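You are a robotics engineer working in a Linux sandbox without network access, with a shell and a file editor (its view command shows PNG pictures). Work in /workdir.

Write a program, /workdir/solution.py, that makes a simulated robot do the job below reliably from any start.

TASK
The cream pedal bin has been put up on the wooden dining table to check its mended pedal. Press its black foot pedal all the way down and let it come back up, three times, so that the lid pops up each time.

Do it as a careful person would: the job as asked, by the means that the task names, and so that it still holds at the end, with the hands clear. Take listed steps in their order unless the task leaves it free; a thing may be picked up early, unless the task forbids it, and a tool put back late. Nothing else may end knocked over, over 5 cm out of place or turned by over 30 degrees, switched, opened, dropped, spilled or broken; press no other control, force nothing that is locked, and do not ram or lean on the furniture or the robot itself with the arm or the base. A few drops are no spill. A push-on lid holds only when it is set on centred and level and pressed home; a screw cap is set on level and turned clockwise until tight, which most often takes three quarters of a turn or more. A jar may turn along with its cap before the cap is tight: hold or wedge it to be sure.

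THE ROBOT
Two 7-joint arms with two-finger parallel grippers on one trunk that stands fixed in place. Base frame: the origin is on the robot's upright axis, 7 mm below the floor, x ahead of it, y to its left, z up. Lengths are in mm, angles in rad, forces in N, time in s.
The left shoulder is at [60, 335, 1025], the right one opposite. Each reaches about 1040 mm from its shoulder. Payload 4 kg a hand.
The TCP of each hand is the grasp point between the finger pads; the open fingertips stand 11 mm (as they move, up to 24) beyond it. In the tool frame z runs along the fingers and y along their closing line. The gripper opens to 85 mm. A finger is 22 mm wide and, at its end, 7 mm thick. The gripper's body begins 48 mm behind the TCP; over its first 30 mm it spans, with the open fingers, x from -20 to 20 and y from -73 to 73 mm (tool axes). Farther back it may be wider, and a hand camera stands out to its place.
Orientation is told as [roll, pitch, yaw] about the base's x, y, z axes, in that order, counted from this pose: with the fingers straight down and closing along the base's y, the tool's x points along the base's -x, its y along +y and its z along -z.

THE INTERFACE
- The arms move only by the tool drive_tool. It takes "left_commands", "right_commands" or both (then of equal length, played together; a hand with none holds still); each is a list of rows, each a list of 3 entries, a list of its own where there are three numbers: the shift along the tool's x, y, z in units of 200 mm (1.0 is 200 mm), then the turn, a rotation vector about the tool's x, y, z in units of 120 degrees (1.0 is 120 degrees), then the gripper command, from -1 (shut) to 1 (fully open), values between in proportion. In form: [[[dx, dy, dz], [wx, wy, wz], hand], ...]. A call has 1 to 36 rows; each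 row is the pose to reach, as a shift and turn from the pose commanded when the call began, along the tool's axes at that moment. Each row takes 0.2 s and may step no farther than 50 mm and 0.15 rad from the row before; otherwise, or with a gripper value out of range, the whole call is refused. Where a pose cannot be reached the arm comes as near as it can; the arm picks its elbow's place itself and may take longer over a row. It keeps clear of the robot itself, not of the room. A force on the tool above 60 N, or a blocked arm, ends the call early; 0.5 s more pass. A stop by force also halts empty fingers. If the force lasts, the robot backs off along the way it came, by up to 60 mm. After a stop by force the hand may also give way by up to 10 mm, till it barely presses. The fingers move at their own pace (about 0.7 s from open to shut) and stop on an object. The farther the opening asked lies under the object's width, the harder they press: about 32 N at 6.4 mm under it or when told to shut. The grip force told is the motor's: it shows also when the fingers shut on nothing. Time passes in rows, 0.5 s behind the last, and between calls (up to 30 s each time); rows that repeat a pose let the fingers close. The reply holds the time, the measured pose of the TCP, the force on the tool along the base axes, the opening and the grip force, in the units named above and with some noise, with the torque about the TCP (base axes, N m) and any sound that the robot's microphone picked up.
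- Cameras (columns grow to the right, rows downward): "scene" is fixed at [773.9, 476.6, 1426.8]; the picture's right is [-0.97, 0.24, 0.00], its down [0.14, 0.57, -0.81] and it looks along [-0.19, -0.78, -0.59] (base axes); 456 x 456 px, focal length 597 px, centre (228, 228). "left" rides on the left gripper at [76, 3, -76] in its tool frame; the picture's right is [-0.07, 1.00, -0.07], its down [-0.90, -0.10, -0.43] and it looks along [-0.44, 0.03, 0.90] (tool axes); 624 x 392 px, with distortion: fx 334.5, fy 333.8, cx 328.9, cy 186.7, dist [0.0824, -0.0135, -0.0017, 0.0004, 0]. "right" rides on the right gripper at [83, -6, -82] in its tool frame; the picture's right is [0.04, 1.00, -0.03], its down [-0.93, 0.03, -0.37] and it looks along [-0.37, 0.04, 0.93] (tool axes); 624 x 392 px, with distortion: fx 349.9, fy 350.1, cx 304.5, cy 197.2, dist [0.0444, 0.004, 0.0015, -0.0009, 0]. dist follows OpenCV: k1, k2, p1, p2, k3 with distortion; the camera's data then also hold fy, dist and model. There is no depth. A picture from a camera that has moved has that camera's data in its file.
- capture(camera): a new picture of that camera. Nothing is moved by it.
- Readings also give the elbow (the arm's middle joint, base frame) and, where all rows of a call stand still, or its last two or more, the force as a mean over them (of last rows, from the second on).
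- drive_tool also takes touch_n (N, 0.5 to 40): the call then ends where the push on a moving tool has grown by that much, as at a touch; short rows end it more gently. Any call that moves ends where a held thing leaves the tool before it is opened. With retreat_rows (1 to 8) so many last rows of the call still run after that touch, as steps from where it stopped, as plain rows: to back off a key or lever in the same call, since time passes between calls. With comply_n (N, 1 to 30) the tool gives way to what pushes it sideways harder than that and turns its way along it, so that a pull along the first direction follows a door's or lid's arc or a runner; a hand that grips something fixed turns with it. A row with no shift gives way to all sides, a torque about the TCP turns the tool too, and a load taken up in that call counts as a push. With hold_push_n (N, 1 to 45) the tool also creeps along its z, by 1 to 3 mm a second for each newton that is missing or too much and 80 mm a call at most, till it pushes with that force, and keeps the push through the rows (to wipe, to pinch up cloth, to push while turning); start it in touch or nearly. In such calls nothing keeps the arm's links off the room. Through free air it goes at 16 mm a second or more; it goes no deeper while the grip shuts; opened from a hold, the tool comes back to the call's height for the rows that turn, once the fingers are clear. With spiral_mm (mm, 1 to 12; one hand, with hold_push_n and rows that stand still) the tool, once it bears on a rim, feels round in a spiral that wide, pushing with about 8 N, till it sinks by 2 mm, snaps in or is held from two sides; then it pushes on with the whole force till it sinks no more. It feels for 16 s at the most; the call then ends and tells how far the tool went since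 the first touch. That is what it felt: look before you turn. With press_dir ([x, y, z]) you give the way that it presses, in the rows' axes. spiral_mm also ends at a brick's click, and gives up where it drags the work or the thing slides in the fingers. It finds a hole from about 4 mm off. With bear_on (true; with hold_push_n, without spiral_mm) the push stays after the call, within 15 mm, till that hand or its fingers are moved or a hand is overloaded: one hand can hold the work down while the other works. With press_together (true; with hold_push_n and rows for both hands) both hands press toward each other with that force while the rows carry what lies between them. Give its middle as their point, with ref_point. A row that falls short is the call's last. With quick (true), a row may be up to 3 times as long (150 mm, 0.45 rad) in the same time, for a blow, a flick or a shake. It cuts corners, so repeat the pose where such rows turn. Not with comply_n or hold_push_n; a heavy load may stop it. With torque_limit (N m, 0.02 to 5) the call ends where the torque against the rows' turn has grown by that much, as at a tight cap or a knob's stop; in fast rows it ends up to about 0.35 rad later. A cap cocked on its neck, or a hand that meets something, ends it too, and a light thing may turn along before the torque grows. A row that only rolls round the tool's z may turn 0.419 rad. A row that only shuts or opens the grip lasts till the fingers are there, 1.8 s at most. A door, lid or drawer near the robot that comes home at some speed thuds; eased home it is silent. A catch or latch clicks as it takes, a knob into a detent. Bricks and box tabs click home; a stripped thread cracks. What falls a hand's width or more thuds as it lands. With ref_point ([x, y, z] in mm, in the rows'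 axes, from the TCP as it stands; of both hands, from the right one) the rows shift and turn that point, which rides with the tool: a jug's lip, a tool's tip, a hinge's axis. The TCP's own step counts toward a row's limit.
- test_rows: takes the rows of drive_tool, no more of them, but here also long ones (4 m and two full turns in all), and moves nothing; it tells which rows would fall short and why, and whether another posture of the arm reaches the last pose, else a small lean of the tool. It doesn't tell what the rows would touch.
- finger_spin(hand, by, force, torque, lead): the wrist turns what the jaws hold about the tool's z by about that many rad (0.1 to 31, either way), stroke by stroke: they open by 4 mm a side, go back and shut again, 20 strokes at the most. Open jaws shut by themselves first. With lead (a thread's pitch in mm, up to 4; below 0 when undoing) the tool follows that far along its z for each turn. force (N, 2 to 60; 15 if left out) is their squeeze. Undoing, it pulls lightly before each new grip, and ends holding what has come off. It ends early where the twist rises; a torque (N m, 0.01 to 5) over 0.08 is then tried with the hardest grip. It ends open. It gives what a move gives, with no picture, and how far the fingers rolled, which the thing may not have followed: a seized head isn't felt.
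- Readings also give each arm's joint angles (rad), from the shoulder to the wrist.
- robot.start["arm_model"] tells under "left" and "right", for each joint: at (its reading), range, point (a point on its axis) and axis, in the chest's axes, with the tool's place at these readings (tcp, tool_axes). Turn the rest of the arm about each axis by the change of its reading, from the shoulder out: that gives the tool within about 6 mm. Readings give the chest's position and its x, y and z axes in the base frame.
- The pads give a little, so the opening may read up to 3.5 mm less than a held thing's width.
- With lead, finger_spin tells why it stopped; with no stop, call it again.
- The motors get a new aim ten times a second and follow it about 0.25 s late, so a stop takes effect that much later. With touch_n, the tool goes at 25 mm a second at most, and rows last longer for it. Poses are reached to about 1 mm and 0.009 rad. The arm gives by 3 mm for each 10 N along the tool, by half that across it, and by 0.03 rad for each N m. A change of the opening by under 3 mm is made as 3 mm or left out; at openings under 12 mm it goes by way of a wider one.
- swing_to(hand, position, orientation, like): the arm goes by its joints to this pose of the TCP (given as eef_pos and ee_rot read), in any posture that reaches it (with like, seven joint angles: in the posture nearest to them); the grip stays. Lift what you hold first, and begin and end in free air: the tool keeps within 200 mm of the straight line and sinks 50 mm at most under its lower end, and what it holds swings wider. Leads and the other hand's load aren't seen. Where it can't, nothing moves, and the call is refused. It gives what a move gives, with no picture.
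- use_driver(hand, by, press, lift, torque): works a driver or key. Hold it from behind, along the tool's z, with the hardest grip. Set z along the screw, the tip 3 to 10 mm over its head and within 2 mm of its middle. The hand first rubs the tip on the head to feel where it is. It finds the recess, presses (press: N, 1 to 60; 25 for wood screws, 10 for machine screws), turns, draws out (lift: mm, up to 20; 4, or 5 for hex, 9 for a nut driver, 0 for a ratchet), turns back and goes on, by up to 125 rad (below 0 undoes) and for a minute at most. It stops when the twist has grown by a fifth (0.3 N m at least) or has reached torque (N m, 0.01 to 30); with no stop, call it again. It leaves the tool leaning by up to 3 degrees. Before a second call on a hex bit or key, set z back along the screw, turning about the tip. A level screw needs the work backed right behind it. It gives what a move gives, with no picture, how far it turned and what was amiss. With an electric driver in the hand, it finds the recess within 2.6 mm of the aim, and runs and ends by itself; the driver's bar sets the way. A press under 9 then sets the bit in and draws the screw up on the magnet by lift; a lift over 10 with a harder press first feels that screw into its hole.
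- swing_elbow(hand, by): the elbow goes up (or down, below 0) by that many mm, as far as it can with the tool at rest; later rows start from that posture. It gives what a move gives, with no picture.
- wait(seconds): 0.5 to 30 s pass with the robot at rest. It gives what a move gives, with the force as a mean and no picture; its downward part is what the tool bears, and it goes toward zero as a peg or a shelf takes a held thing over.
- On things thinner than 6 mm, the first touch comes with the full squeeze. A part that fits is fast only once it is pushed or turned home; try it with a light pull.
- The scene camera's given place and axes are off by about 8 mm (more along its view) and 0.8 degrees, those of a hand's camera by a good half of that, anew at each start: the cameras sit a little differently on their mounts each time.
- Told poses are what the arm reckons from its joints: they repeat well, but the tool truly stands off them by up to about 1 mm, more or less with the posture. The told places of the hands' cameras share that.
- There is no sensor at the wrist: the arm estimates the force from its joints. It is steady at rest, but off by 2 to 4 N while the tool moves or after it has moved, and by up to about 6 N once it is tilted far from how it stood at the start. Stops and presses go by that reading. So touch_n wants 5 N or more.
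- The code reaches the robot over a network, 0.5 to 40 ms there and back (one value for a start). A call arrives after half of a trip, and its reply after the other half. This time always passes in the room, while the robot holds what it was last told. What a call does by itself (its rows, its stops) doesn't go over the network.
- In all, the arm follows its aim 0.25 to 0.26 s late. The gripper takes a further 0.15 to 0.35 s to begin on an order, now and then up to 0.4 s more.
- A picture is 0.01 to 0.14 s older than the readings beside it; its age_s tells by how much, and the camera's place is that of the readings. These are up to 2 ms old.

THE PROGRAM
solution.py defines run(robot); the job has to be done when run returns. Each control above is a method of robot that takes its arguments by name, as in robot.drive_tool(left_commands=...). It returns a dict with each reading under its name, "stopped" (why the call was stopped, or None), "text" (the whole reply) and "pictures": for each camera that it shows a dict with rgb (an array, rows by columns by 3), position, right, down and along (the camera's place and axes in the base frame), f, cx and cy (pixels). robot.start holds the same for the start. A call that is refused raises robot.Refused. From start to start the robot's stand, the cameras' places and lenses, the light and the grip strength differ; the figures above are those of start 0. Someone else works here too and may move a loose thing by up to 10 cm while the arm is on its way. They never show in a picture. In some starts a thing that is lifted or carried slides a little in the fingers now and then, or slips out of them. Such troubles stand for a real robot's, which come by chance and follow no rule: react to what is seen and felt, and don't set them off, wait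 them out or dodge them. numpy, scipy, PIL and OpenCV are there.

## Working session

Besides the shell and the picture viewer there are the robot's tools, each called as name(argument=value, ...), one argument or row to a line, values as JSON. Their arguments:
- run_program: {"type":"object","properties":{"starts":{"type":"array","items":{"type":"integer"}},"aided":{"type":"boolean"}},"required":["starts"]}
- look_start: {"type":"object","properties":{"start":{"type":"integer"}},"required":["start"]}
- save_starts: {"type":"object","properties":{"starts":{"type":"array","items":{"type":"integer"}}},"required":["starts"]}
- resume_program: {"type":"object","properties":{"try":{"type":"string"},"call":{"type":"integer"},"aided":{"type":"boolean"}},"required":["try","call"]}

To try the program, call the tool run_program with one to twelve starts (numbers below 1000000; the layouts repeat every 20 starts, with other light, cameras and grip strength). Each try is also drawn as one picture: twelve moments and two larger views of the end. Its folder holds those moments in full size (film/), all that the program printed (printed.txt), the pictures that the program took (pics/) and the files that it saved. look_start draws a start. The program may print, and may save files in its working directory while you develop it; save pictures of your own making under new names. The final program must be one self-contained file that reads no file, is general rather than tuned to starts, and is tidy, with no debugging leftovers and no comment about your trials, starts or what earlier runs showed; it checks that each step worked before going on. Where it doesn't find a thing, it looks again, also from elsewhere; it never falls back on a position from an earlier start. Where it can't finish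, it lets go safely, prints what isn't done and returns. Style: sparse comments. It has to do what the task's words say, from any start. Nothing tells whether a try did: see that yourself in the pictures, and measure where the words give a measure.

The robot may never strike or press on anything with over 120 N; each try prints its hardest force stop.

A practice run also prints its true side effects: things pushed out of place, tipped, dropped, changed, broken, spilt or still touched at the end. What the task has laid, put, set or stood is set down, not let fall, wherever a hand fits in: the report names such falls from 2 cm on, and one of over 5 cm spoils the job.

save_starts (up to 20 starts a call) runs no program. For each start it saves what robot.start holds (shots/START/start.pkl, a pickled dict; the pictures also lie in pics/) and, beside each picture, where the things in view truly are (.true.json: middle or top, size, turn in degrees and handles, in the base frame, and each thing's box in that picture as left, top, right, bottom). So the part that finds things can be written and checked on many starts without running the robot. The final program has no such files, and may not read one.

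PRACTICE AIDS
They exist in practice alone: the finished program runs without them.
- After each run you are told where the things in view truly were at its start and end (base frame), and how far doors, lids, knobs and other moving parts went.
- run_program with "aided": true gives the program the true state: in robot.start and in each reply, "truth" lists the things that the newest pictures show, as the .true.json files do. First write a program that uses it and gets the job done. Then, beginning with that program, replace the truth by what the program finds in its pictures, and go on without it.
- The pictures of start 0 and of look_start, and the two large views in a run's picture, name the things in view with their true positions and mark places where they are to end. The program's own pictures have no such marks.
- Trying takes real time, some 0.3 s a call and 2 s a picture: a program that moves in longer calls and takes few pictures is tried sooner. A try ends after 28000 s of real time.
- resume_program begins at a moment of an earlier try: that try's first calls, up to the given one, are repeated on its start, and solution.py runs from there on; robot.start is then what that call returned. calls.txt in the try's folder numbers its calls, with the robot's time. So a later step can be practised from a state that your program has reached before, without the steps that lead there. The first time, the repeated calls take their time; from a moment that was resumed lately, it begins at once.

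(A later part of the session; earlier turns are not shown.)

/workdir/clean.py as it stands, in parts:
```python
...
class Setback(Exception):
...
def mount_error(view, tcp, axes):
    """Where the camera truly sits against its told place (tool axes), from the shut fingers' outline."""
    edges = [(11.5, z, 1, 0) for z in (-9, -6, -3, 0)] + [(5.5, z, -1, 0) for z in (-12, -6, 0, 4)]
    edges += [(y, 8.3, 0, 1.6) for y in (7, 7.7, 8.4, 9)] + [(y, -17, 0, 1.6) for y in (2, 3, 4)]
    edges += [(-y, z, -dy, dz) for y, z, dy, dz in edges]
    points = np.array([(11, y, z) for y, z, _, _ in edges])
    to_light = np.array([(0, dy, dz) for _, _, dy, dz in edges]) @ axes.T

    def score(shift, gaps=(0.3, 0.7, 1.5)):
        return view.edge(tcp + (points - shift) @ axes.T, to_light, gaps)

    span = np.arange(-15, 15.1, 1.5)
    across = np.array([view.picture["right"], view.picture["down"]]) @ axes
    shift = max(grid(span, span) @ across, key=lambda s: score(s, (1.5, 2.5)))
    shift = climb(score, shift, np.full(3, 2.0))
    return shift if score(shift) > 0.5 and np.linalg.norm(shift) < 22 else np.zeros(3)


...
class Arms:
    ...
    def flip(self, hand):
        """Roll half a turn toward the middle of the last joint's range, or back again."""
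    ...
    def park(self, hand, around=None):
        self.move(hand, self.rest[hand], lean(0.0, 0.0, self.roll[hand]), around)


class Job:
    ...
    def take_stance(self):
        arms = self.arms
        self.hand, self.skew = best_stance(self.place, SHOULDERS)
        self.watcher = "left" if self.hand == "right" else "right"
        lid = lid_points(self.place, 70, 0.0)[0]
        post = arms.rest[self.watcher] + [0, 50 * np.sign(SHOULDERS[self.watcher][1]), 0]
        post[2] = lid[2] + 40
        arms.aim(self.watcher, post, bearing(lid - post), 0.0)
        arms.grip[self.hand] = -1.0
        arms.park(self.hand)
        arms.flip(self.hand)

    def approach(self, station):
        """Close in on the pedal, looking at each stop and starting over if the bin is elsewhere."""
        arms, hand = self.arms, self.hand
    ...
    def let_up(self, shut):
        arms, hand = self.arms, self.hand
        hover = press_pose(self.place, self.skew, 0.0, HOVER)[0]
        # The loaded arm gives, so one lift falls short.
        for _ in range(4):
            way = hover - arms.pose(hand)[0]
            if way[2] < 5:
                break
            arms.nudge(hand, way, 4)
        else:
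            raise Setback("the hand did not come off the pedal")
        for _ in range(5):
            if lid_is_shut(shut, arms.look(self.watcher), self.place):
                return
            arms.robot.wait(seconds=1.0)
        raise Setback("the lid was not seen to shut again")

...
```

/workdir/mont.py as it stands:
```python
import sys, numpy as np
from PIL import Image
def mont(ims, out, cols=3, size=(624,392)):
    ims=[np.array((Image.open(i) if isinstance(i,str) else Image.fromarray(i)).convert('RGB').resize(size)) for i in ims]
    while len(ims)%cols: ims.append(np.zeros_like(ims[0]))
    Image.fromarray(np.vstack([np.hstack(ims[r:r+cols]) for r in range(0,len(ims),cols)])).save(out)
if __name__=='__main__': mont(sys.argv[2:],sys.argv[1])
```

```bash
cd /workdir; grep -h FIND runs/006_*/dbg.txt | sed 's/Bin(foot=array(//;s/heading=np.float64//' | cut -c1-50; grep -v FIND runs/006_start34/dbg.txt | sed -n '11,42p' | tr -s ' ' | sed 's/ None None//;s/np.float..//g'
```

```text
FIND [919.67,  74.82, 740.07]), (0.593411945678072
FIND [910.76,  72.49, 749.6 ]), (0.558505360638185
FIND [901.74,  64.77, 759.27]), (0.418879020478639
FIND None
FIND [919.99,  75.08, 740.09]), (0.593411945678072
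FIND [910.83,  75.88, 750.03]), (0.488692190558412
FIND [930.97,  94.26, 759.16]), (-0.13962634015954
FIND [932.28,  93.67, 759.27]), (-0.13962634015954
FIND None
FIND [942.2 ,  95.49, 749.71]), (-0.13962634015954
FIND [931.29,  94.21, 759.09]), (-0.13962634015954
FIND [947.13,  94.77, 749.09]), (-0.13962634015954
FIND [930.07,   0.96, 739.89]), (-1.08210413623648
FIND [942.02,  -3.8 , 730.52]), (-1.11701072127637
FIND None
FIND [932.67,   2.14, 739.9 ]), (-1.08210413623648
FIND [929.52,   0.92, 739.96]), (-1.08210413623648
FIND [924.19,  -0.97, 749.61]), (-1.01229096615671
D right 29.7 6 [ 528.5 -178. 1247.9] err [ 0.3 0.7 -0.1] F [-0.02 -1.48 0.44] J [-0.94 0.78 -2.28 1.98 1.63 1.22 1.9 ] E [219.1, -574.0, 1329.0]
D left 31.8 6 [ 440.3 319.1 1090.2] err [0.4 0.1 0.2] F [ 0.98 -0.37 0.71] J [ 1.06 0.44 1.56 1.57 -0.44 1.57 -2.64] E [161.0, 174.2, 1403.1]
D left 35.4 12 [ 440.2 319.3 1090.2] err [-0.1 0.2 0. ] F [-0.03 -0.26 0.89] J [-0.36 0.19 -0.47 1.52 0.09 1.44 -0.12] E [130.9, 363.0, 1438.1]
D left 38.9 13 [785.1 273.8 959.2] err [0.16 1.28 0.49] F [-0.15 -0.95 0.72] J [-0.49 0.84 -0.71 1.38 0.06 0.41 0.67] E [330.1, 481.9, 1308.9]
T (array([852.78, 129.32, 786.48]), (-57.8), (0.58415115), (0.82393277))
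D left 40.8 3 [747.2 213.4 966.1] err [-0.3 -0.16 -0.13] F [-0.28 -1.03 0.7 ] J [-0.45 0.78 -0.74 1.5 0.05 0.36 0.66] E [320.3, 464.0, 1327.0]
T (array([854.3 , 130.87, 787.24]), (-58.1), (0.5997867), (0.86321795))
D left 46.4 4 [812.2 166.2 886.6] err [-0.23 -0.13 -0.39] F [-0.73 -0.51 0.59] J [-0.26 0.99 -0.63 1.29 0.09 0.31 0.64] E [396.1, 427.0, 1259.0]
T (array([850.07, 130.02, 793.86]), (-57.6), (0.5974112), (0.7455629))
D left 49.8 2 [839.3 140.3 843.6] err [-0.27 -0.4 -0.01] F [-0.51 -1.52 1.87] J [-0.17 1.09 -0.58 1.18 0.1 0.29 0.62] E [426.0, 399.1, 1221.8]
T (array([850.09, 129.05, 792.16]), (-57.4), (0.76441526), (0.7369591))
D left 52.6 8 [841.4 139.8 799.5] err [ 2.1 -0.5 9.58] F [-4.97 -0.11 14.11] J [-0.18 1.17 -0.59 1.19 0.12 0.21 0.65] E [439.8, 403.9, 1190.8] click None
D left 53.7 1 [841.6 139.3 794. ] err [ 0.87 -0.71 0.5 ] F [-2.6 0.12 10.9 ] J [-0.17 1.18 -0.59 1.19 0.12 0.2 0.65] E [441.1, 404.0, 1187.0]
D left 54.8 1 [841.4 139.4 793.9] err [ 0.11 -0.15 5.9 ] F [-4.34 0.02 16.55] J [-0.18 1.19 -0.59 1.2 0.12 0.18 0.66] E [441.0, 405.0, 1186.9]
D left 55.9 1 [841.3 139.4 793.8] err [ 0.47 -0.23 5.9 ] F [-8.3 0.93 23.31] J [-0.18 1.19 -0.59 1.2 0.12 0.18 0.66] E [440.9, 406.2, 1186.0]
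D left 59.5 13 [837. 141.4 822.2] err [ -2.56 1.72 -19.71] F [-1.63 -0.51 2.93] J [-0.18 1.12 -0.58 1.2 0.11 0.25 0.63] E [431.0, 402.2, 1210.0] thud None
D left 61.4 5 [839.6 139.5 840.1] err [ 0.04 -0.18 -1.81] F [-0.9 -0.92 0.65] J [-0.17 1.1 -0.58 1.18 0.1 0.28 0.62] E [426.9, 398.9, 1218.9]
D left 62.6 1 [839.4 139.6 842.2] err [-0.16 -0.08 0.29] F [-0.34 -1.17 -0.02] J [-0.17 1.09 -0.58 1.18 0.1 0.29 0.62] E [425.8, 398.0, 1220.9]
T (array([849.92, 129.11, 791.79]), (-57.5), (0.76409805), (0.70889395))
D left 65.4 2 [858.5 175.7 840.9] err [ 0.34 0.25 -0.64] F [ 0.32 -1.07 0.58] J [-0.23 1.14 -0.62 1.1 0.12 0.36 0.68] E [430.0, 422.1, 1202.9]
T (array([849.4 , 129.71, 792.26]), (-57.3), (0.6059599), (0.74590355))
D left 67.8 6 [743.5 213. 972.1] err [ 0.06 -0.12 0.09] F [-0.97 -0.76 1.4 ] J [-0.46 0.76 -0.74 1.5 0.05 0.37 0.65] E [315.0, 462.9, 1333.2]
T (array([853.87, 131.19, 788.49]), (-58.0), (0.5963209), (0.8736119))
D left 73.7 4 [811.9 166.5 888.1] err [-0.04 -0.08 -0.14] F [-0.23 -1.04 0.69] J [-0.27 0.99 -0.64 1.3 0.1 0.3 0.64] E [395.0, 427.9, 1260.0]
T (array([850.01, 129.7 , 793.46]), (-57.6), (0.609022), (0.7518698))
D left 77.2 2 [839.3 140.7 843.1] err [-0.2 0.33 -0.11] F [ 0.4 -2.26 2. ] J [-0.17 1.09 -0.58 1.19 0.11 0.28 0.62] E [425.2, 399.1, 1221.8]
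T (array([849.92, 129.34, 791.85]), (-57.4), (0.74683976), (0.7388457))
D left 80.0 8 [841.1 140.1 799.3] err [ 1.8 -0.6 9.71] F [-3.75 0.22 15.48] J [-0.18 1.17 -0.59 1.19 0.12 0.2 0.65] E [439.0, 404.1, 1191.1] click None
D left 81.1 1 [841.4 140. 793.8] err [ 0.92 -0.47 0.5 ] F [-0.56 -1.16 11.19] J [-0.18 1.18 -0.59 1.2 0.13 0.19 0.66] E [440.9, 405.0, 1187.0]
D left 82.2 1 [841.3 140. 793.7] err [ 0.04 -0.16 5.9 ] F [-4.69 -0.54 17.84] J [-0.18 1.19 -0.59 1.2 0.13 0.18 0.66] E [441.0, 406.1, 1185.9]
D left 83.3 1 [841.1 140.1 793.6] err [ 0.56 -0.16 5.9 ] F [-6.84 0.21 23.79] J [-0.18 1.19 -0.6 1.2 0.13 0.17 0.66] E [440.8, 408.0, 1186.0]
D left 86.9 13 [836.9 141.1 822.1] err [ -2.49 1.11 -19.5 ] F [-1. 0.5 4.22] J [-0.18 1.12 -0.58 1.2 0.12 0.24 0.63] E [431.1, 403.1, 1210.0] thud None
```

```bash
cd /workdir; python3 - <<'EOF'
s=open('clean.py').read()
s=s.replace("""        arms.park(self.hand)
        arms.flip(self.hand)
""","""        arms.park(self.hand)
        arms.flip(self.hand)
        if arms.reading[f"{self.hand}_grip_width"] > 4:
            raise Setback(f"the {self.hand} fingers did not shut")
""")
s=s.replace("            arms.robot.wait(seconds=1.0)\n","            arms.reading = arms.robot.wait(seconds=1.0)\n")
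s=s.replace("""    edges = [(11.5, z, 1, 0)""","""    # Edges of the fingers and their pads: y, z and the way to the lighter side.
    edges = [(11.5, z, 1, 0)""")
open('clean.py','w').write(s); open('solution.py','w').write(s)
EOF
python3 -m pyflakes solution.py 2>&1 | head; wc -l solution.py; awk 'length>120' solution.py; sed -n '/^class Job/,$p' solution.py; python3 ev.py | grep -v FALSE | awk '{print $(NF-3),$(NF-2),$(NF-1),$NF}' | grep -E "True|False"
```

```text
python3.13: No module named pyflakes
517 solution.py
class Job:
    def __init__(self, robot):
        self.arms = Arms(robot)
        self.done = 0
        self.lid_unseen = 0
        self.place = self.hand = self.watcher = None
        self.skew = 0.0

    def attempt(self):
        self.survey()
        self.take_stance()
        station = 0
        while self.done < PRESSES:
            self.approach(station)
            self.press()
            station = len(STATIONS) - 1

    def survey(self):
        arms = self.arms
        for hand in SHOULDERS:
            if arms.roll[hand]:
                arms.grip[hand] = 1.0
                arms.flip(hand)
        ahead = bearing(sum(arms.rest.values()))
        for swing, dip in ((0.0, 0.5), (0.0, 0.75), (0.4, 0.55), (-0.4, 0.55)):
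            for hand, tcp in arms.rest.items():
                arms.aim(hand, tcp, bearing(950 * flat(ahead + swing) - tcp), dip)
            place = find_bin([arms.look(hand) for hand in SHOULDERS], ahead + swing)
            if place:
                self.place = place
                return
        raise Setback("the bin's pedal was not found")

    def take_stance(self):
        arms = self.arms
        self.hand, self.skew = best_stance(self.place, SHOULDERS)
        self.watcher = "left" if self.hand == "right" else "right"
        lid = lid_points(self.place, 70, 0.0)[0]
        post = arms.rest[self.watcher] + [0, 50 * np.sign(SHOULDERS[self.watcher][1]), 0]
        post[2] = lid[2] + 40
        arms.aim(self.watcher, post, bearing(lid - post), 0.0)
        arms.grip[self.hand] = -1.0
        arms.park(self.hand)
        arms.flip(self.hand)
        if arms.reading[f"{self.hand}_grip_width"] > 4:
            raise Setback(f"the {self.hand} fingers did not shut")

    def approach(self, station):
        """Close in on the pedal, looking at each stop and starting over if the bin is elsewhere."""
        arms, hand = self.arms, self.hand
        for _ in range(12):
            if station == 0:
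                self.skew = best_stance(self.place, [hand])[1]
            goal = press_pose(self.place, self.skew, *STATIONS[station][:2])
            care = {"touch_n": 12} if station else {"around": self.place.foot}
            arms.move(hand, *goal, **care)
            if not arms.is_at(hand, *goal):
                raise Setback(f"the {hand} hand did not reach the pedal")
            if not arms.mount[hand].any():
                arms.mount[hand] = mount_error(arms.look(hand), *arms.pose(hand))
            seen = track_bin(arms.look(hand), self.place)
            if not seen and station == 0:
                raise Setback("the pedal was lost from sight")
            steady = seen and np.linalg.norm(press_point(seen) - press_point(self.place)) < STATIONS[station][2]
            self.place = seen or self.place
            station = station + 1 if steady else 0
            if station == len(STATIONS):
                return
        raise Setback("the pedal's place could not be confirmed")

    def press(self):
        shut = self.arms.look(self.watcher)
        bottomed, clicked = self.push_down()
        lid = lid_angle(shut, self.arms.look(self.watcher), self.place)
        lid_up = lid > LID_UP_DEGREES
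        pressed = bottomed + clicked + lid_up >= 2
        if pressed:
            self.done += 1
            self.lid_unseen += not lid_up
            print(f"Press {self.done}: end stop felt {bottomed}, click heard {clicked}, lid at {lid:.0f} degrees.")
        self.let_up(shut)
        if not pressed:
            raise Setback("the pedal did not go all the way down")

    def push_down(self):
        """Push until the force rises with no more travel; tells (end stop felt, click heard)."""
        arms, hand = self.arms, self.hand
        idle = arms.force(hand)
        top = press_point(self.place)[2]
        shift = (top - FIRST_PUSH - arms.tip_height(hand)) * UP
        trail, clicked = [], False
        for _ in range(16):
            moving = arms.nudge(hand, shift, 7)
            clicked |= "click" in str(arms.reading.get("heard"))
            depth, force = top - arms.tip_height(hand), arms.force(hand) - idle
            stiff = any(depth - d < 1 and force[2] - f > STOP_RISE_N for d, f in trail)
            at_stop = stiff and (clicked or depth > MIN_STROKE)
            if at_stop or not moving or force[2] > MAX_PUSH_N or depth > PEDAL_TOP:
                return bool(MIN_STROKE < depth < PEDAL_TOP - PEDAL_THICK / 2), clicked
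            trail.append((depth, force[2]))
            # Giving way sideways keeps the bin from being shoved along.
            shift = np.append(0.15 * force[:2], -6.0)
        return False, clicked

    def let_up(self, shut):
        arms, hand = self.arms, self.hand
        hover = press_pose(self.place, self.skew, 0.0, HOVER)[0]
        # The loaded arm gives, so one lift falls short.
        for _ in range(4):
            way = hover - arms.pose(hand)[0]
            if way[2] < 5:
                break
            arms.nudge(hand, way, 4)
        else:
            raise Setback("the hand did not come off the pedal")
        for _ in range(5):
            if lid_is_shut(shut, arms.look(self.watcher), self.place):
                return
            arms.reading = arms.robot.wait(seconds=1.0)
        raise Setback("the lid was not seen to shut again")

    def withdraw(self):
        arms, hand = self.arms, self.hand
        if hand is None:
            return
        tcp, axes = arms.pose(hand)
        rise = press_point(self.place)[2] + STATIONS[0][1] - arms.tip_height(hand)
        if rise > 10:
            arms.move(hand, tcp + rise * (UP + 0.8 * flat(bearing(tcp - self.place.foot))), axes)
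        arms.park(hand, self.place.foot)
        self.hand = None


def run(robot):
    job = Job(robot)
    for _ in range(ATTEMPTS):
        try:
            job.attempt()
        except (Setback, robot.Refused) as trouble:
            print(f"Setback: {trouble}.")
        try:
            job.withdraw()
        except (Setback, robot.Refused) as trouble:
            print(f"The hand is not fully withdrawn: {trouble}.")
            break
        if job.done == PRESSES:
            break
    if job.done < PRESSES:
        print(f"Not done: the pedal was pressed {job.done} of {PRESSES} times.")
    elif job.lid_unseen:
        print(f"The pedal was pressed {PRESSES} times, but in {job.lid_unseen} the lid was not seen to pop up.")
    else:
        print(f"The pedal was pressed {PRESSES} times and the lid popped up each time.")
68.0 0.0 False True
66.0 0.0 False True
64.0 0.0 False True
70.0 0.0 False True
62.0 0.0 False True
65.0 0.0 False True
67.0 0.0 False True
67.5 0.0 False True
0.0 0.0 False True
64.15384615384616 0.0 False True
71.71428571428571 0.0 False True
67.0 0.0 False True
```

run_program(
  starts=[1000,1101,1202,1303,1404,1505,1606,1707,1808,1909],
)

```text
start 1000: the program ran to its end; ended at 70 s after 47 calls; force stops 0; side effects: none; picture: runs/007_start1000/film.png
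truly, at the start (base frame, mm): pedal middle [836.0, -124.0, 806.0], turned to -0.0 degrees (shut 0.0, open 6.0); folded tea towel middle [632.0, -428.0, 775.0], turned 79.0 degrees; napkin middle [711.0, -185.0, 769.0], its own corners [[774.0, -263.0, 768.0], [776.0, -257.0, 769.0], [772.0, -257.0, 770.0], [770.0, -259.0, 771.0]], 27% lying open; orange half middle [695.0, 158.0, 784.0], turned 71.0 degrees; salt shaker middle [813.0, -423.0, 811.0], turned 79.0 degrees; folded tea towel middle [608.0, -677.0, 775.0], turned 88.0 degrees
truly, at the end (base frame, mm): pedal middle [836.0, -124.0, 806.0], turned to -0.0 degrees (shut 0.0, open 6.0); folded tea towel middle [632.0, -428.0, 775.0], turned 79.0 degrees; napkin middle [711.0, -185.0, 769.0], its own corners [[774.0, -263.0, 768.0], [776.0, -257.0, 769.0], [772.0, -257.0, 770.0], [770.0, -259.0, 771.0]], 27% lying open
truly, parts that move: pedal turns from 0 (shut) to 6 (open) degrees: -0 at the start, -0 to 6.5 on the way, -0 at the end; pedal bin lid turns from 0 (shut) to 94 (open) degrees: -0 at the start, -0 to -0 on the way, -0 at the end; left farmhouse table drawer slides from 0 (shut) to 605 (open) mm: 0 at the start, 0 to 0 on the way, 0 at the end
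Press 1: end stop felt True, click heard True, lid at 73 degrees.
Press 2: end stop felt True, click heard True, lid at 73 degrees.
Press 3: end stop felt True, click heard True, lid at 72 degrees.
The pedal was pressed 3 times and the lid popped up each time.

start 1101: the program ran to its end; ended at 71 s after 47 calls; force stops 0; side effects: none; picture: runs/007_start1101/film.png
truly, at the start (base frame, mm): pedal middle [786.0, -3.0, 793.0], turned to -0.0 degrees (shut 0.0, open 6.0); orange half middle [580.0, 291.0, 770.0], turned 45.0 degrees; orange half middle [673.0, 206.0, 770.0], turned 131.0 degrees; folded tea towel middle [652.0, -323.0, 762.0], turned 91.0 degrees; napkin middle [682.0, -69.0, 755.0], its own corners [[759.0, -133.0, 754.0], [759.0, -127.0, 755.0], [756.0, -128.0, 756.0], [754.0, -130.0, 757.0]], 27% lying open; salt shaker middle [817.0, -377.0, 798.0], turned 50.0 degrees; toast rack middle [891.0, -197.0, 814.0], turned 65.0 degrees
truly, at the end (base frame, mm): pedal middle [786.0, -3.0, 793.0], turned to -0.0 degrees (shut 0.0, open 6.0); folded tea towel middle [652.0, -323.0, 762.0], turned 91.0 degrees; napkin middle [682.0, -69.0, 755.0], its own corners [[759.0, -133.0, 754.0], [759.0, -127.0, 755.0], [756.0, -128.0, 756.0], [754.0, -130.0, 757.0]], 27% lying open
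truly, parts that move: pedal turns from 0 (shut) to 6 (open) degrees: -0 at the start, -0 to 6.5 on the way, -0 at the end; pedal bin lid turns from 0 (shut) to 94 (open) degrees: -0 at the start, -0 to -0 on the way, -0 at the end
Press 1: end stop felt True, click heard True, lid at 68 degrees.
Press 2: end stop felt True, click heard True, lid at 68 degrees.
Press 3: end stop felt True, click heard True, lid at 68 degrees.
The pedal was pressed 3 times and the lid popped up each time.

start 1202: the program ran to its end; ended at 73 s after 50 calls; force stops 0; side effects: none; picture: runs/007_start1202/film.png
truly, at the start (base frame, mm): pedal middle [776.0, -58.0, 804.0], turned to -0.0 degrees (shut 0.0, open 6.0); orange half middle [593.0, 165.0, 782.0], turned 43.0 degrees; orange half middle [739.0, 66.0, 782.0], turned 31.0 degrees; folded tea towel middle [596.0, -442.0, 774.0], turned 80.0 degrees; napkin middle [672.0, -198.0, 767.0], its own corners [[736.0, -275.0, 766.0], [738.0, -269.0, 767.0], [734.0, -269.0, 768.0], [731.0, -272.0, 769.0]], 27% lying open
truly, at the end (base frame, mm): pedal middle [776.0, -58.0, 804.0], turned to -0.0 degrees (shut 0.0, open 6.0); orange half middle [739.0, 66.0, 782.0], turned 31.0 degrees
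truly, parts that move: pedal turns from 0 (shut) to 6 (open) degrees: -0 at the start, -0 to 6.5 on the way, -0 at the end; pedal bin lid turns from 0 (shut) to 94 (open) degrees: -0 at the start, -0 to -0 on the way, -0 at the end; left farmhouse table drawer slides from 0 (shut) to 605 (open) mm: 0 at the start, 0 to 0 on the way, 0 at the end
Press 1: end stop felt True, click heard True, lid at 68 degrees.
Press 2: end stop felt True, click heard True, lid at 68 degrees.
Press 3: end stop felt True, click heard True, lid at 68 degrees.
The pedal was pressed 3 times and the lid popped up each time.

start 1303: the program ran to its end; ended at 69 s after 47 calls; force stops 0; side effects: none; picture: runs/007_start1303/film.png
truly, at the start (base frame, mm): pedal middle [792.0, 110.0, 791.0], turned to -0.0 degrees (shut 0.0, open 6.0); napkin middle [706.0, -53.0, 753.0], its own corners [[784.0, -116.0, 752.0], [784.0, -110.0, 753.0], [781.0, -111.0, 754.0], [779.0, -114.0, 755.0]], 27% lying open; orange half middle [571.0, 253.0, 768.0], turned 81.0 degrees; folded tea towel middle [678.0, -307.0, 760.0], turned 91.0 degrees; orange half middle [718.0, 264.0, 768.0], turned 123.0 degrees
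truly, at the end (base frame, mm): pedal middle [792.0, 110.0, 791.0], turned to -0.0 degrees (shut 0.0, open 6.0); orange half middle [571.0, 253.0, 768.0], turned 81.0 degrees; orange half middle [718.0, 264.0, 768.0], turned 123.0 degrees
truly, parts that move: pedal turns from 0 (shut) to 6 (open) degrees: -0 at the start, -0 to 6.5 on the way, -0 at the end; pedal bin lid turns from 0 (shut) to 94 (open) degrees: -0 at the start, -0 to -0 on the way, -0 at the end
Press 1: end stop felt True, click heard True, lid at 77 degrees.
Press 2: end stop felt True, click heard True, lid at 77 degrees.
Press 3: end stop felt True, click heard True, lid at 77 degrees.
The pedal was pressed 3 times and the lid popped up each time.

start 1404: the program ran to its end; ended at 69 s after 47 calls; force stops 0; side effects: none; picture: runs/007_start1404/film.png
truly, at the start (base frame, mm): pedal middle [823.0, 31.0, 793.0], turned to -0.0 degrees (shut 0.0, open 6.0); orange half middle [620.0, 247.0, 770.0], turned 48.0 degrees; napkin middle [748.0, -114.0, 755.0], its own corners [[826.0, -178.0, 754.0], [826.0, -172.0, 755.0], [823.0, -172.0, 756.0], [820.0, -175.0, 757.0]], 27% lying open; orange half middle [760.0, 211.0, 770.0], turned 68.0 degrees; folded tea towel middle [719.0, -368.0, 762.0], turned 91.0 degrees
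truly, at the end (base frame, mm): pedal middle [823.0, 31.0, 793.0], turned to -0.0 degrees (shut 0.0, open 6.0); orange half middle [620.0, 247.0, 770.0], turned 48.0 degrees; orange half middle [760.0, 211.0, 770.0], turned 68.0 degrees
truly, parts that move: pedal turns from 0 (shut) to 6 (open) degrees: -0 at the start, -0 to 6.5 on the way, -0 at the end; pedal bin lid turns from 0 (shut) to 94 (open) degrees: -0 at the start, -0 to -0 on the way, -0 at the end; left farmhouse table drawer slides from 0 (shut) to 605 (open) mm: 0 at the start, 0 to 0 on the way, 0 at the end
Press 1: end stop felt True, click heard True, lid at 75 degrees.
Press 2: end stop felt True, click heard True, lid at 74 degrees.
Press 3: end stop felt True, click heard True, lid at 74 degrees.
The pedal was pressed 3 times and the lid popped up each time.

start 1505: the program ran to its end; ended at 77 s after 53 calls; force stops 0; side effects: none; picture: runs/007_start1505/film.png
truly, at the start (base frame, mm): pedal middle [911.0, 7.0, 798.0], turned to -0.0 degrees (shut 0.0, open 6.0); orange half middle [683.0, 82.0, 776.0], turned 85.0 degrees; orange half middle [807.0, 94.0, 776.0], turned 82.0 degrees
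truly, at the end (base frame, mm): pedal middle [911.0, 7.0, 798.0], turned to -0.0 degrees (shut 0.0, open 6.0); orange half middle [683.0, 82.0, 776.0], turned 85.0 degrees
truly, parts that move: pedal turns from 0 (shut) to 6 (open) degrees: -0 at the start, -0 to 6.5 on the way, -0 at the end; pedal bin lid turns from 0 (shut) to 94 (open) degrees: -0 at the start, -0 to 43.8 on the way, -0 at the end; left farmhouse table drawer slides from 0 (shut) to 605 (open) mm: 0 at the start, 0 to 0 on the way, 0 at the end
Press 1: end stop felt True, click heard True, lid at 70 degrees.
Press 2: end stop felt True, click heard True, lid at 70 degrees.
Press 3: end stop felt True, click heard True, lid at 70 degrees.
The pedal was pressed 3 times and the lid popped up each time.

start 1606: the program ran to its end; ended at 69 s after 48 calls; force stops 0; side effects: none; picture: runs/007_start1606/film.png
truly, at the start (base frame, mm): pedal middle [811.0, -49.0, 789.0], turned to -0.0 degrees (shut 0.0, open 6.0); orange half middle [607.0, 219.0, 767.0], turned 73.0 degrees; orange half middle [683.0, 140.0, 767.0], turned 50.0 degrees; folded tea towel middle [664.0, -404.0, 759.0], turned 85.0 degrees; napkin middle [720.0, -154.0, 752.0], its own corners [[791.0, -226.0, 751.0], [792.0, -219.0, 752.0], [788.0, -220.0, 753.0], [785.0, -222.0, 754.0]], 27% lying open
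truly, at the end (base frame, mm): pedal middle [811.0, -49.0, 789.0], turned to -0.0 degrees (shut 0.0, open 6.0); folded tea towel middle [664.0, -404.0, 759.0], turned 85.0 degrees; napkin middle [720.0, -154.0, 752.0], its own corners [[791.0, -226.0, 751.0], [792.0, -219.0, 752.0], [788.0, -220.0, 753.0], [785.0, -222.0, 754.0]], 27% lying open
truly, parts that move: pedal turns from 0 (shut) to 6 (open) degrees: -0 at the start, -0 to 6.5 on the way, -0 at the end; pedal bin lid turns from 0 (shut) to 94 (open) degrees: -0 at the start, -0 to 7.2 on the way, -0 at the end; left farmhouse table drawer slides from 0 (shut) to 605 (open) mm: 0 at the start, 0 to 0 on the way, 0 at the end
Press 1: end stop felt True, click heard True, lid at 69 degrees.
Press 2: end stop felt True, click heard True, lid at 70 degrees.
Press 3: end stop felt True, click heard True, lid at 70 degrees.
The pedal was pressed 3 times and the lid popped up each time.

start 1707: the program ran to its end; ended at 70 s after 47 calls; force stops 0; side effects: none; picture: runs/007_start1707/film.png
truly, at the start (base frame, mm): pedal middle [699.0, 9.0, 792.0], turned to -0.0 degrees (shut 0.0, open 6.0); napkin middle [530.0, -191.0, 754.0], its own corners [[594.0, -269.0, 753.0], [595.0, -262.0, 754.0], [591.0, -262.0, 755.0], [589.0, -265.0, 756.0]], 27% lying open; orange half middle [587.0, 137.0, 769.0], turned 35.0 degrees; folded tea towel middle [453.0, -435.0, 761.0], turned 80.0 degrees; orange half middle [507.0, 72.0, 769.0], turned 103.0 degrees; toast rack middle [705.0, -321.0, 813.0], turned 55.0 degrees; salt shaker middle [590.0, -463.0, 797.0], turned 126.0 degrees; pedal bin lid middle [794.0, -105.0, 1116.0], turned to -0.0 degrees (shut 0.0, open 94.0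); pedal bin middle [794.0, -106.0, 925.0], turned -140.0 degrees; pepper mill middle [715.0, -525.0, 843.0], turned 82.0 degrees
truly, at the end (base frame, mm): pedal middle [699.0, 9.0, 792.0], turned to -0.0 degrees (shut 0.0, open 6.0); orange half middle [587.0, 137.0, 769.0], turned 35.0 degrees; orange half middle [507.0, 72.0, 769.0], turned 103.0 degrees; pedal bin lid middle [794.0, -105.0, 1116.0], turned to -0.0 degrees (shut 0.0, open 94.0)
truly, parts that move: pedal turns from 0 (shut) to 6 (open) degrees: -0 at the start, -0 to 6.5 on the way, -0 at the end; pedal bin lid turns from 0 (shut) to 94 (open) degrees: -0 at the start, -0 to 68.2 on the way, -0 at the end
Press 1: end stop felt True, click heard True, lid at 72 degrees.
Press 2: end stop felt True, click heard True, lid at 72 degrees.
Press 3: end stop felt True, click heard True, lid at 72 degrees.
The pedal was pressed 3 times and the lid popped up each time.

start 1808: the program ran to its end; ended at 74 s after 51 calls; force stops 0; side effects: none; picture: runs/007_start1808/film.png
truly, at the start (base frame, mm): pedal middle [855.0, -2.0, 790.0], turned to -0.0 degrees (shut 0.0, open 6.0); orange half middle [661.0, 117.0, 767.0], turned 48.0 degrees; napkin middle [760.0, -155.0, 753.0], its own corners [[834.0, -223.0, 752.0], [835.0, -217.0, 753.0], [831.0, -217.0, 754.0], [829.0, -220.0, 755.0]], 27% lying open; orange half middle [780.0, 189.0, 767.0], turned 116.0 degrees; folded tea towel middle [718.0, -408.0, 759.0], turned 88.0 degrees
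truly, at the end (base frame, mm): pedal middle [855.0, -2.0, 790.0], turned to -0.0 degrees (shut 0.0, open 6.0); orange half middle [661.0, 117.0, 767.0], turned 48.0 degrees; orange half middle [780.0, 189.0, 767.0], turned 116.0 degrees
truly, parts that move: pedal turns from 0 (shut) to 6 (open) degrees: -0 at the start, -0 to 6.5 on the way, -0 at the end; pedal bin lid turns from 0 (shut) to 94 (open) degrees: -0 at the start, -0 to 43.1 on the way, -0 at the end; left farmhouse table drawer slides from 0 (shut) to 605 (open) mm: 0 at the start, 0 to 0 on the way, 0 at the end
Press 1: end stop felt True, click heard True, lid at 71 degrees.
Press 2: end stop felt True, click heard True, lid at 71 degrees.
Press 3: end stop felt True, click heard True, lid at 71 degrees.
The pedal was pressed 3 times and the lid popped up each time.

start 1909: the program ran to its end; ended at 66 s after 44 calls; force stops 0; side effects: none; picture: runs/007_start1909/film.png
truly, at the start (base frame, mm): pedal middle [650.0, 604.0, 804.0], turned to -0.0 degrees (shut 0.0, open 6.0); orange half middle [464.0, 598.0, 781.0], turned 141.0 degrees; orange half middle [360.0, 600.0, 781.0], turned 170.0 degrees; pedal bin lid middle [794.0, 645.0, 1128.0], turned to -0.0 degrees (shut 0.0, open 94.0); pedal bin middle [795.0, 645.0, 937.0], turned -74.0 degrees; napkin middle [678.0, 394.0, 766.0], its own corners [[779.0, 388.0, 765.0], [775.0, 394.0, 766.0], [773.0, 391.0, 767.0], [773.0, 387.0, 768.0]], 27% lying open; left farmhouse table drawer middle [734.0, 564.0, 650.0], slid to 0.0 (shut 0.0, open 605.0)
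truly, at the end (base frame, mm): pedal middle [650.0, 605.0, 804.0], turned to -0.0 degrees (shut 0.0, open 6.0); pedal bin lid middle [794.0, 645.0, 1128.0], turned to -0.0 degrees (shut 0.0, open 94.0); orange half middle [464.0, 598.0, 781.0], turned 141.0 degrees; orange half middle [360.0, 600.0, 781.0], turned 170.0 degrees; pedal bin middle [795.0, 645.0, 937.0], turned -74.0 degrees; napkin middle [678.0, 394.0, 766.0], its own corners [[779.0, 388.0, 765.0], [775.0, 394.0, 766.0], [773.0, 391.0, 767.0], [773.0, 387.0, 768.0]], 27% lying open
truly, parts that move: pedal turns from 0 (shut) to 6 (open) degrees: -0 at the start, -0 to 6.5 on the way, -0 at the end; pedal bin lid turns from 0 (shut) to 94 (open) degrees: -0 at the start, -0 to -0 on the way, -0 at the end; left farmhouse table drawer slides from 0 (shut) to 605 (open) mm: 0 at the start, 0 to 0 on the way, 0 at the end
Press 1: end stop felt True, click heard True, lid at 74 degrees.
Press 2: end stop felt True, click heard True, lid at 73 degrees.
Press 3: end stop felt True, click heard True, lid at 74 degrees.
The pedal was pressed 3 times and the lid popped up each time.
```

```bash
cd /workdir && cmp solution.py clean.py && cat lids.py && python3 lids.py runs/007_start* && ls runs
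```

```text
import sys,glob,json,numpy as np
from PIL import Image
from mont import mont
ims=[]
for d in sys.argv[1:]:
    fs=[f for f in sorted(glob.glob(d+'/pics/*.json')) if 'scene' not in f and 'true' not in f and abs(json.load(open(f))['along'][2])<0.25]
    row=[np.array(Image.open(f[:-4]+'png').convert('RGB'))[::-1,::-1] for f in fs]
    print(d,len(row))
    row=[r for i,r in enumerate(row) if i not in (3,6)] if len(row)==9 else (row+[np.zeros((9,9,3),'u1')]*7)[:7]
    ims+=row
mont(ims,'pics/lids.png',7,(234,147))
runs/007_start1000 9
runs/007_start1101 9
runs/007_start1202 9
runs/007_start1303 9
runs/007_start1404 9
runs/007_start1505 9
runs/007_start1606 9
runs/007_start1707 9
runs/007_start1808 9
runs/007_start1909 9
002_start0
003_start5
003_start9
004_start1
004_start12
004_start13
004_start14
004_start16
004_start17
004_start18
004_start2
004_start3
004_start7
005_start25
005_start27
005_start29
005_start38
005_start4
006_start21
006_start23
006_start34
007_start1000
007_start1101
007_start1202
007_start1303
007_start1404
007_start1505
007_start1606
007_start1707
007_start1808
007_start1909
```

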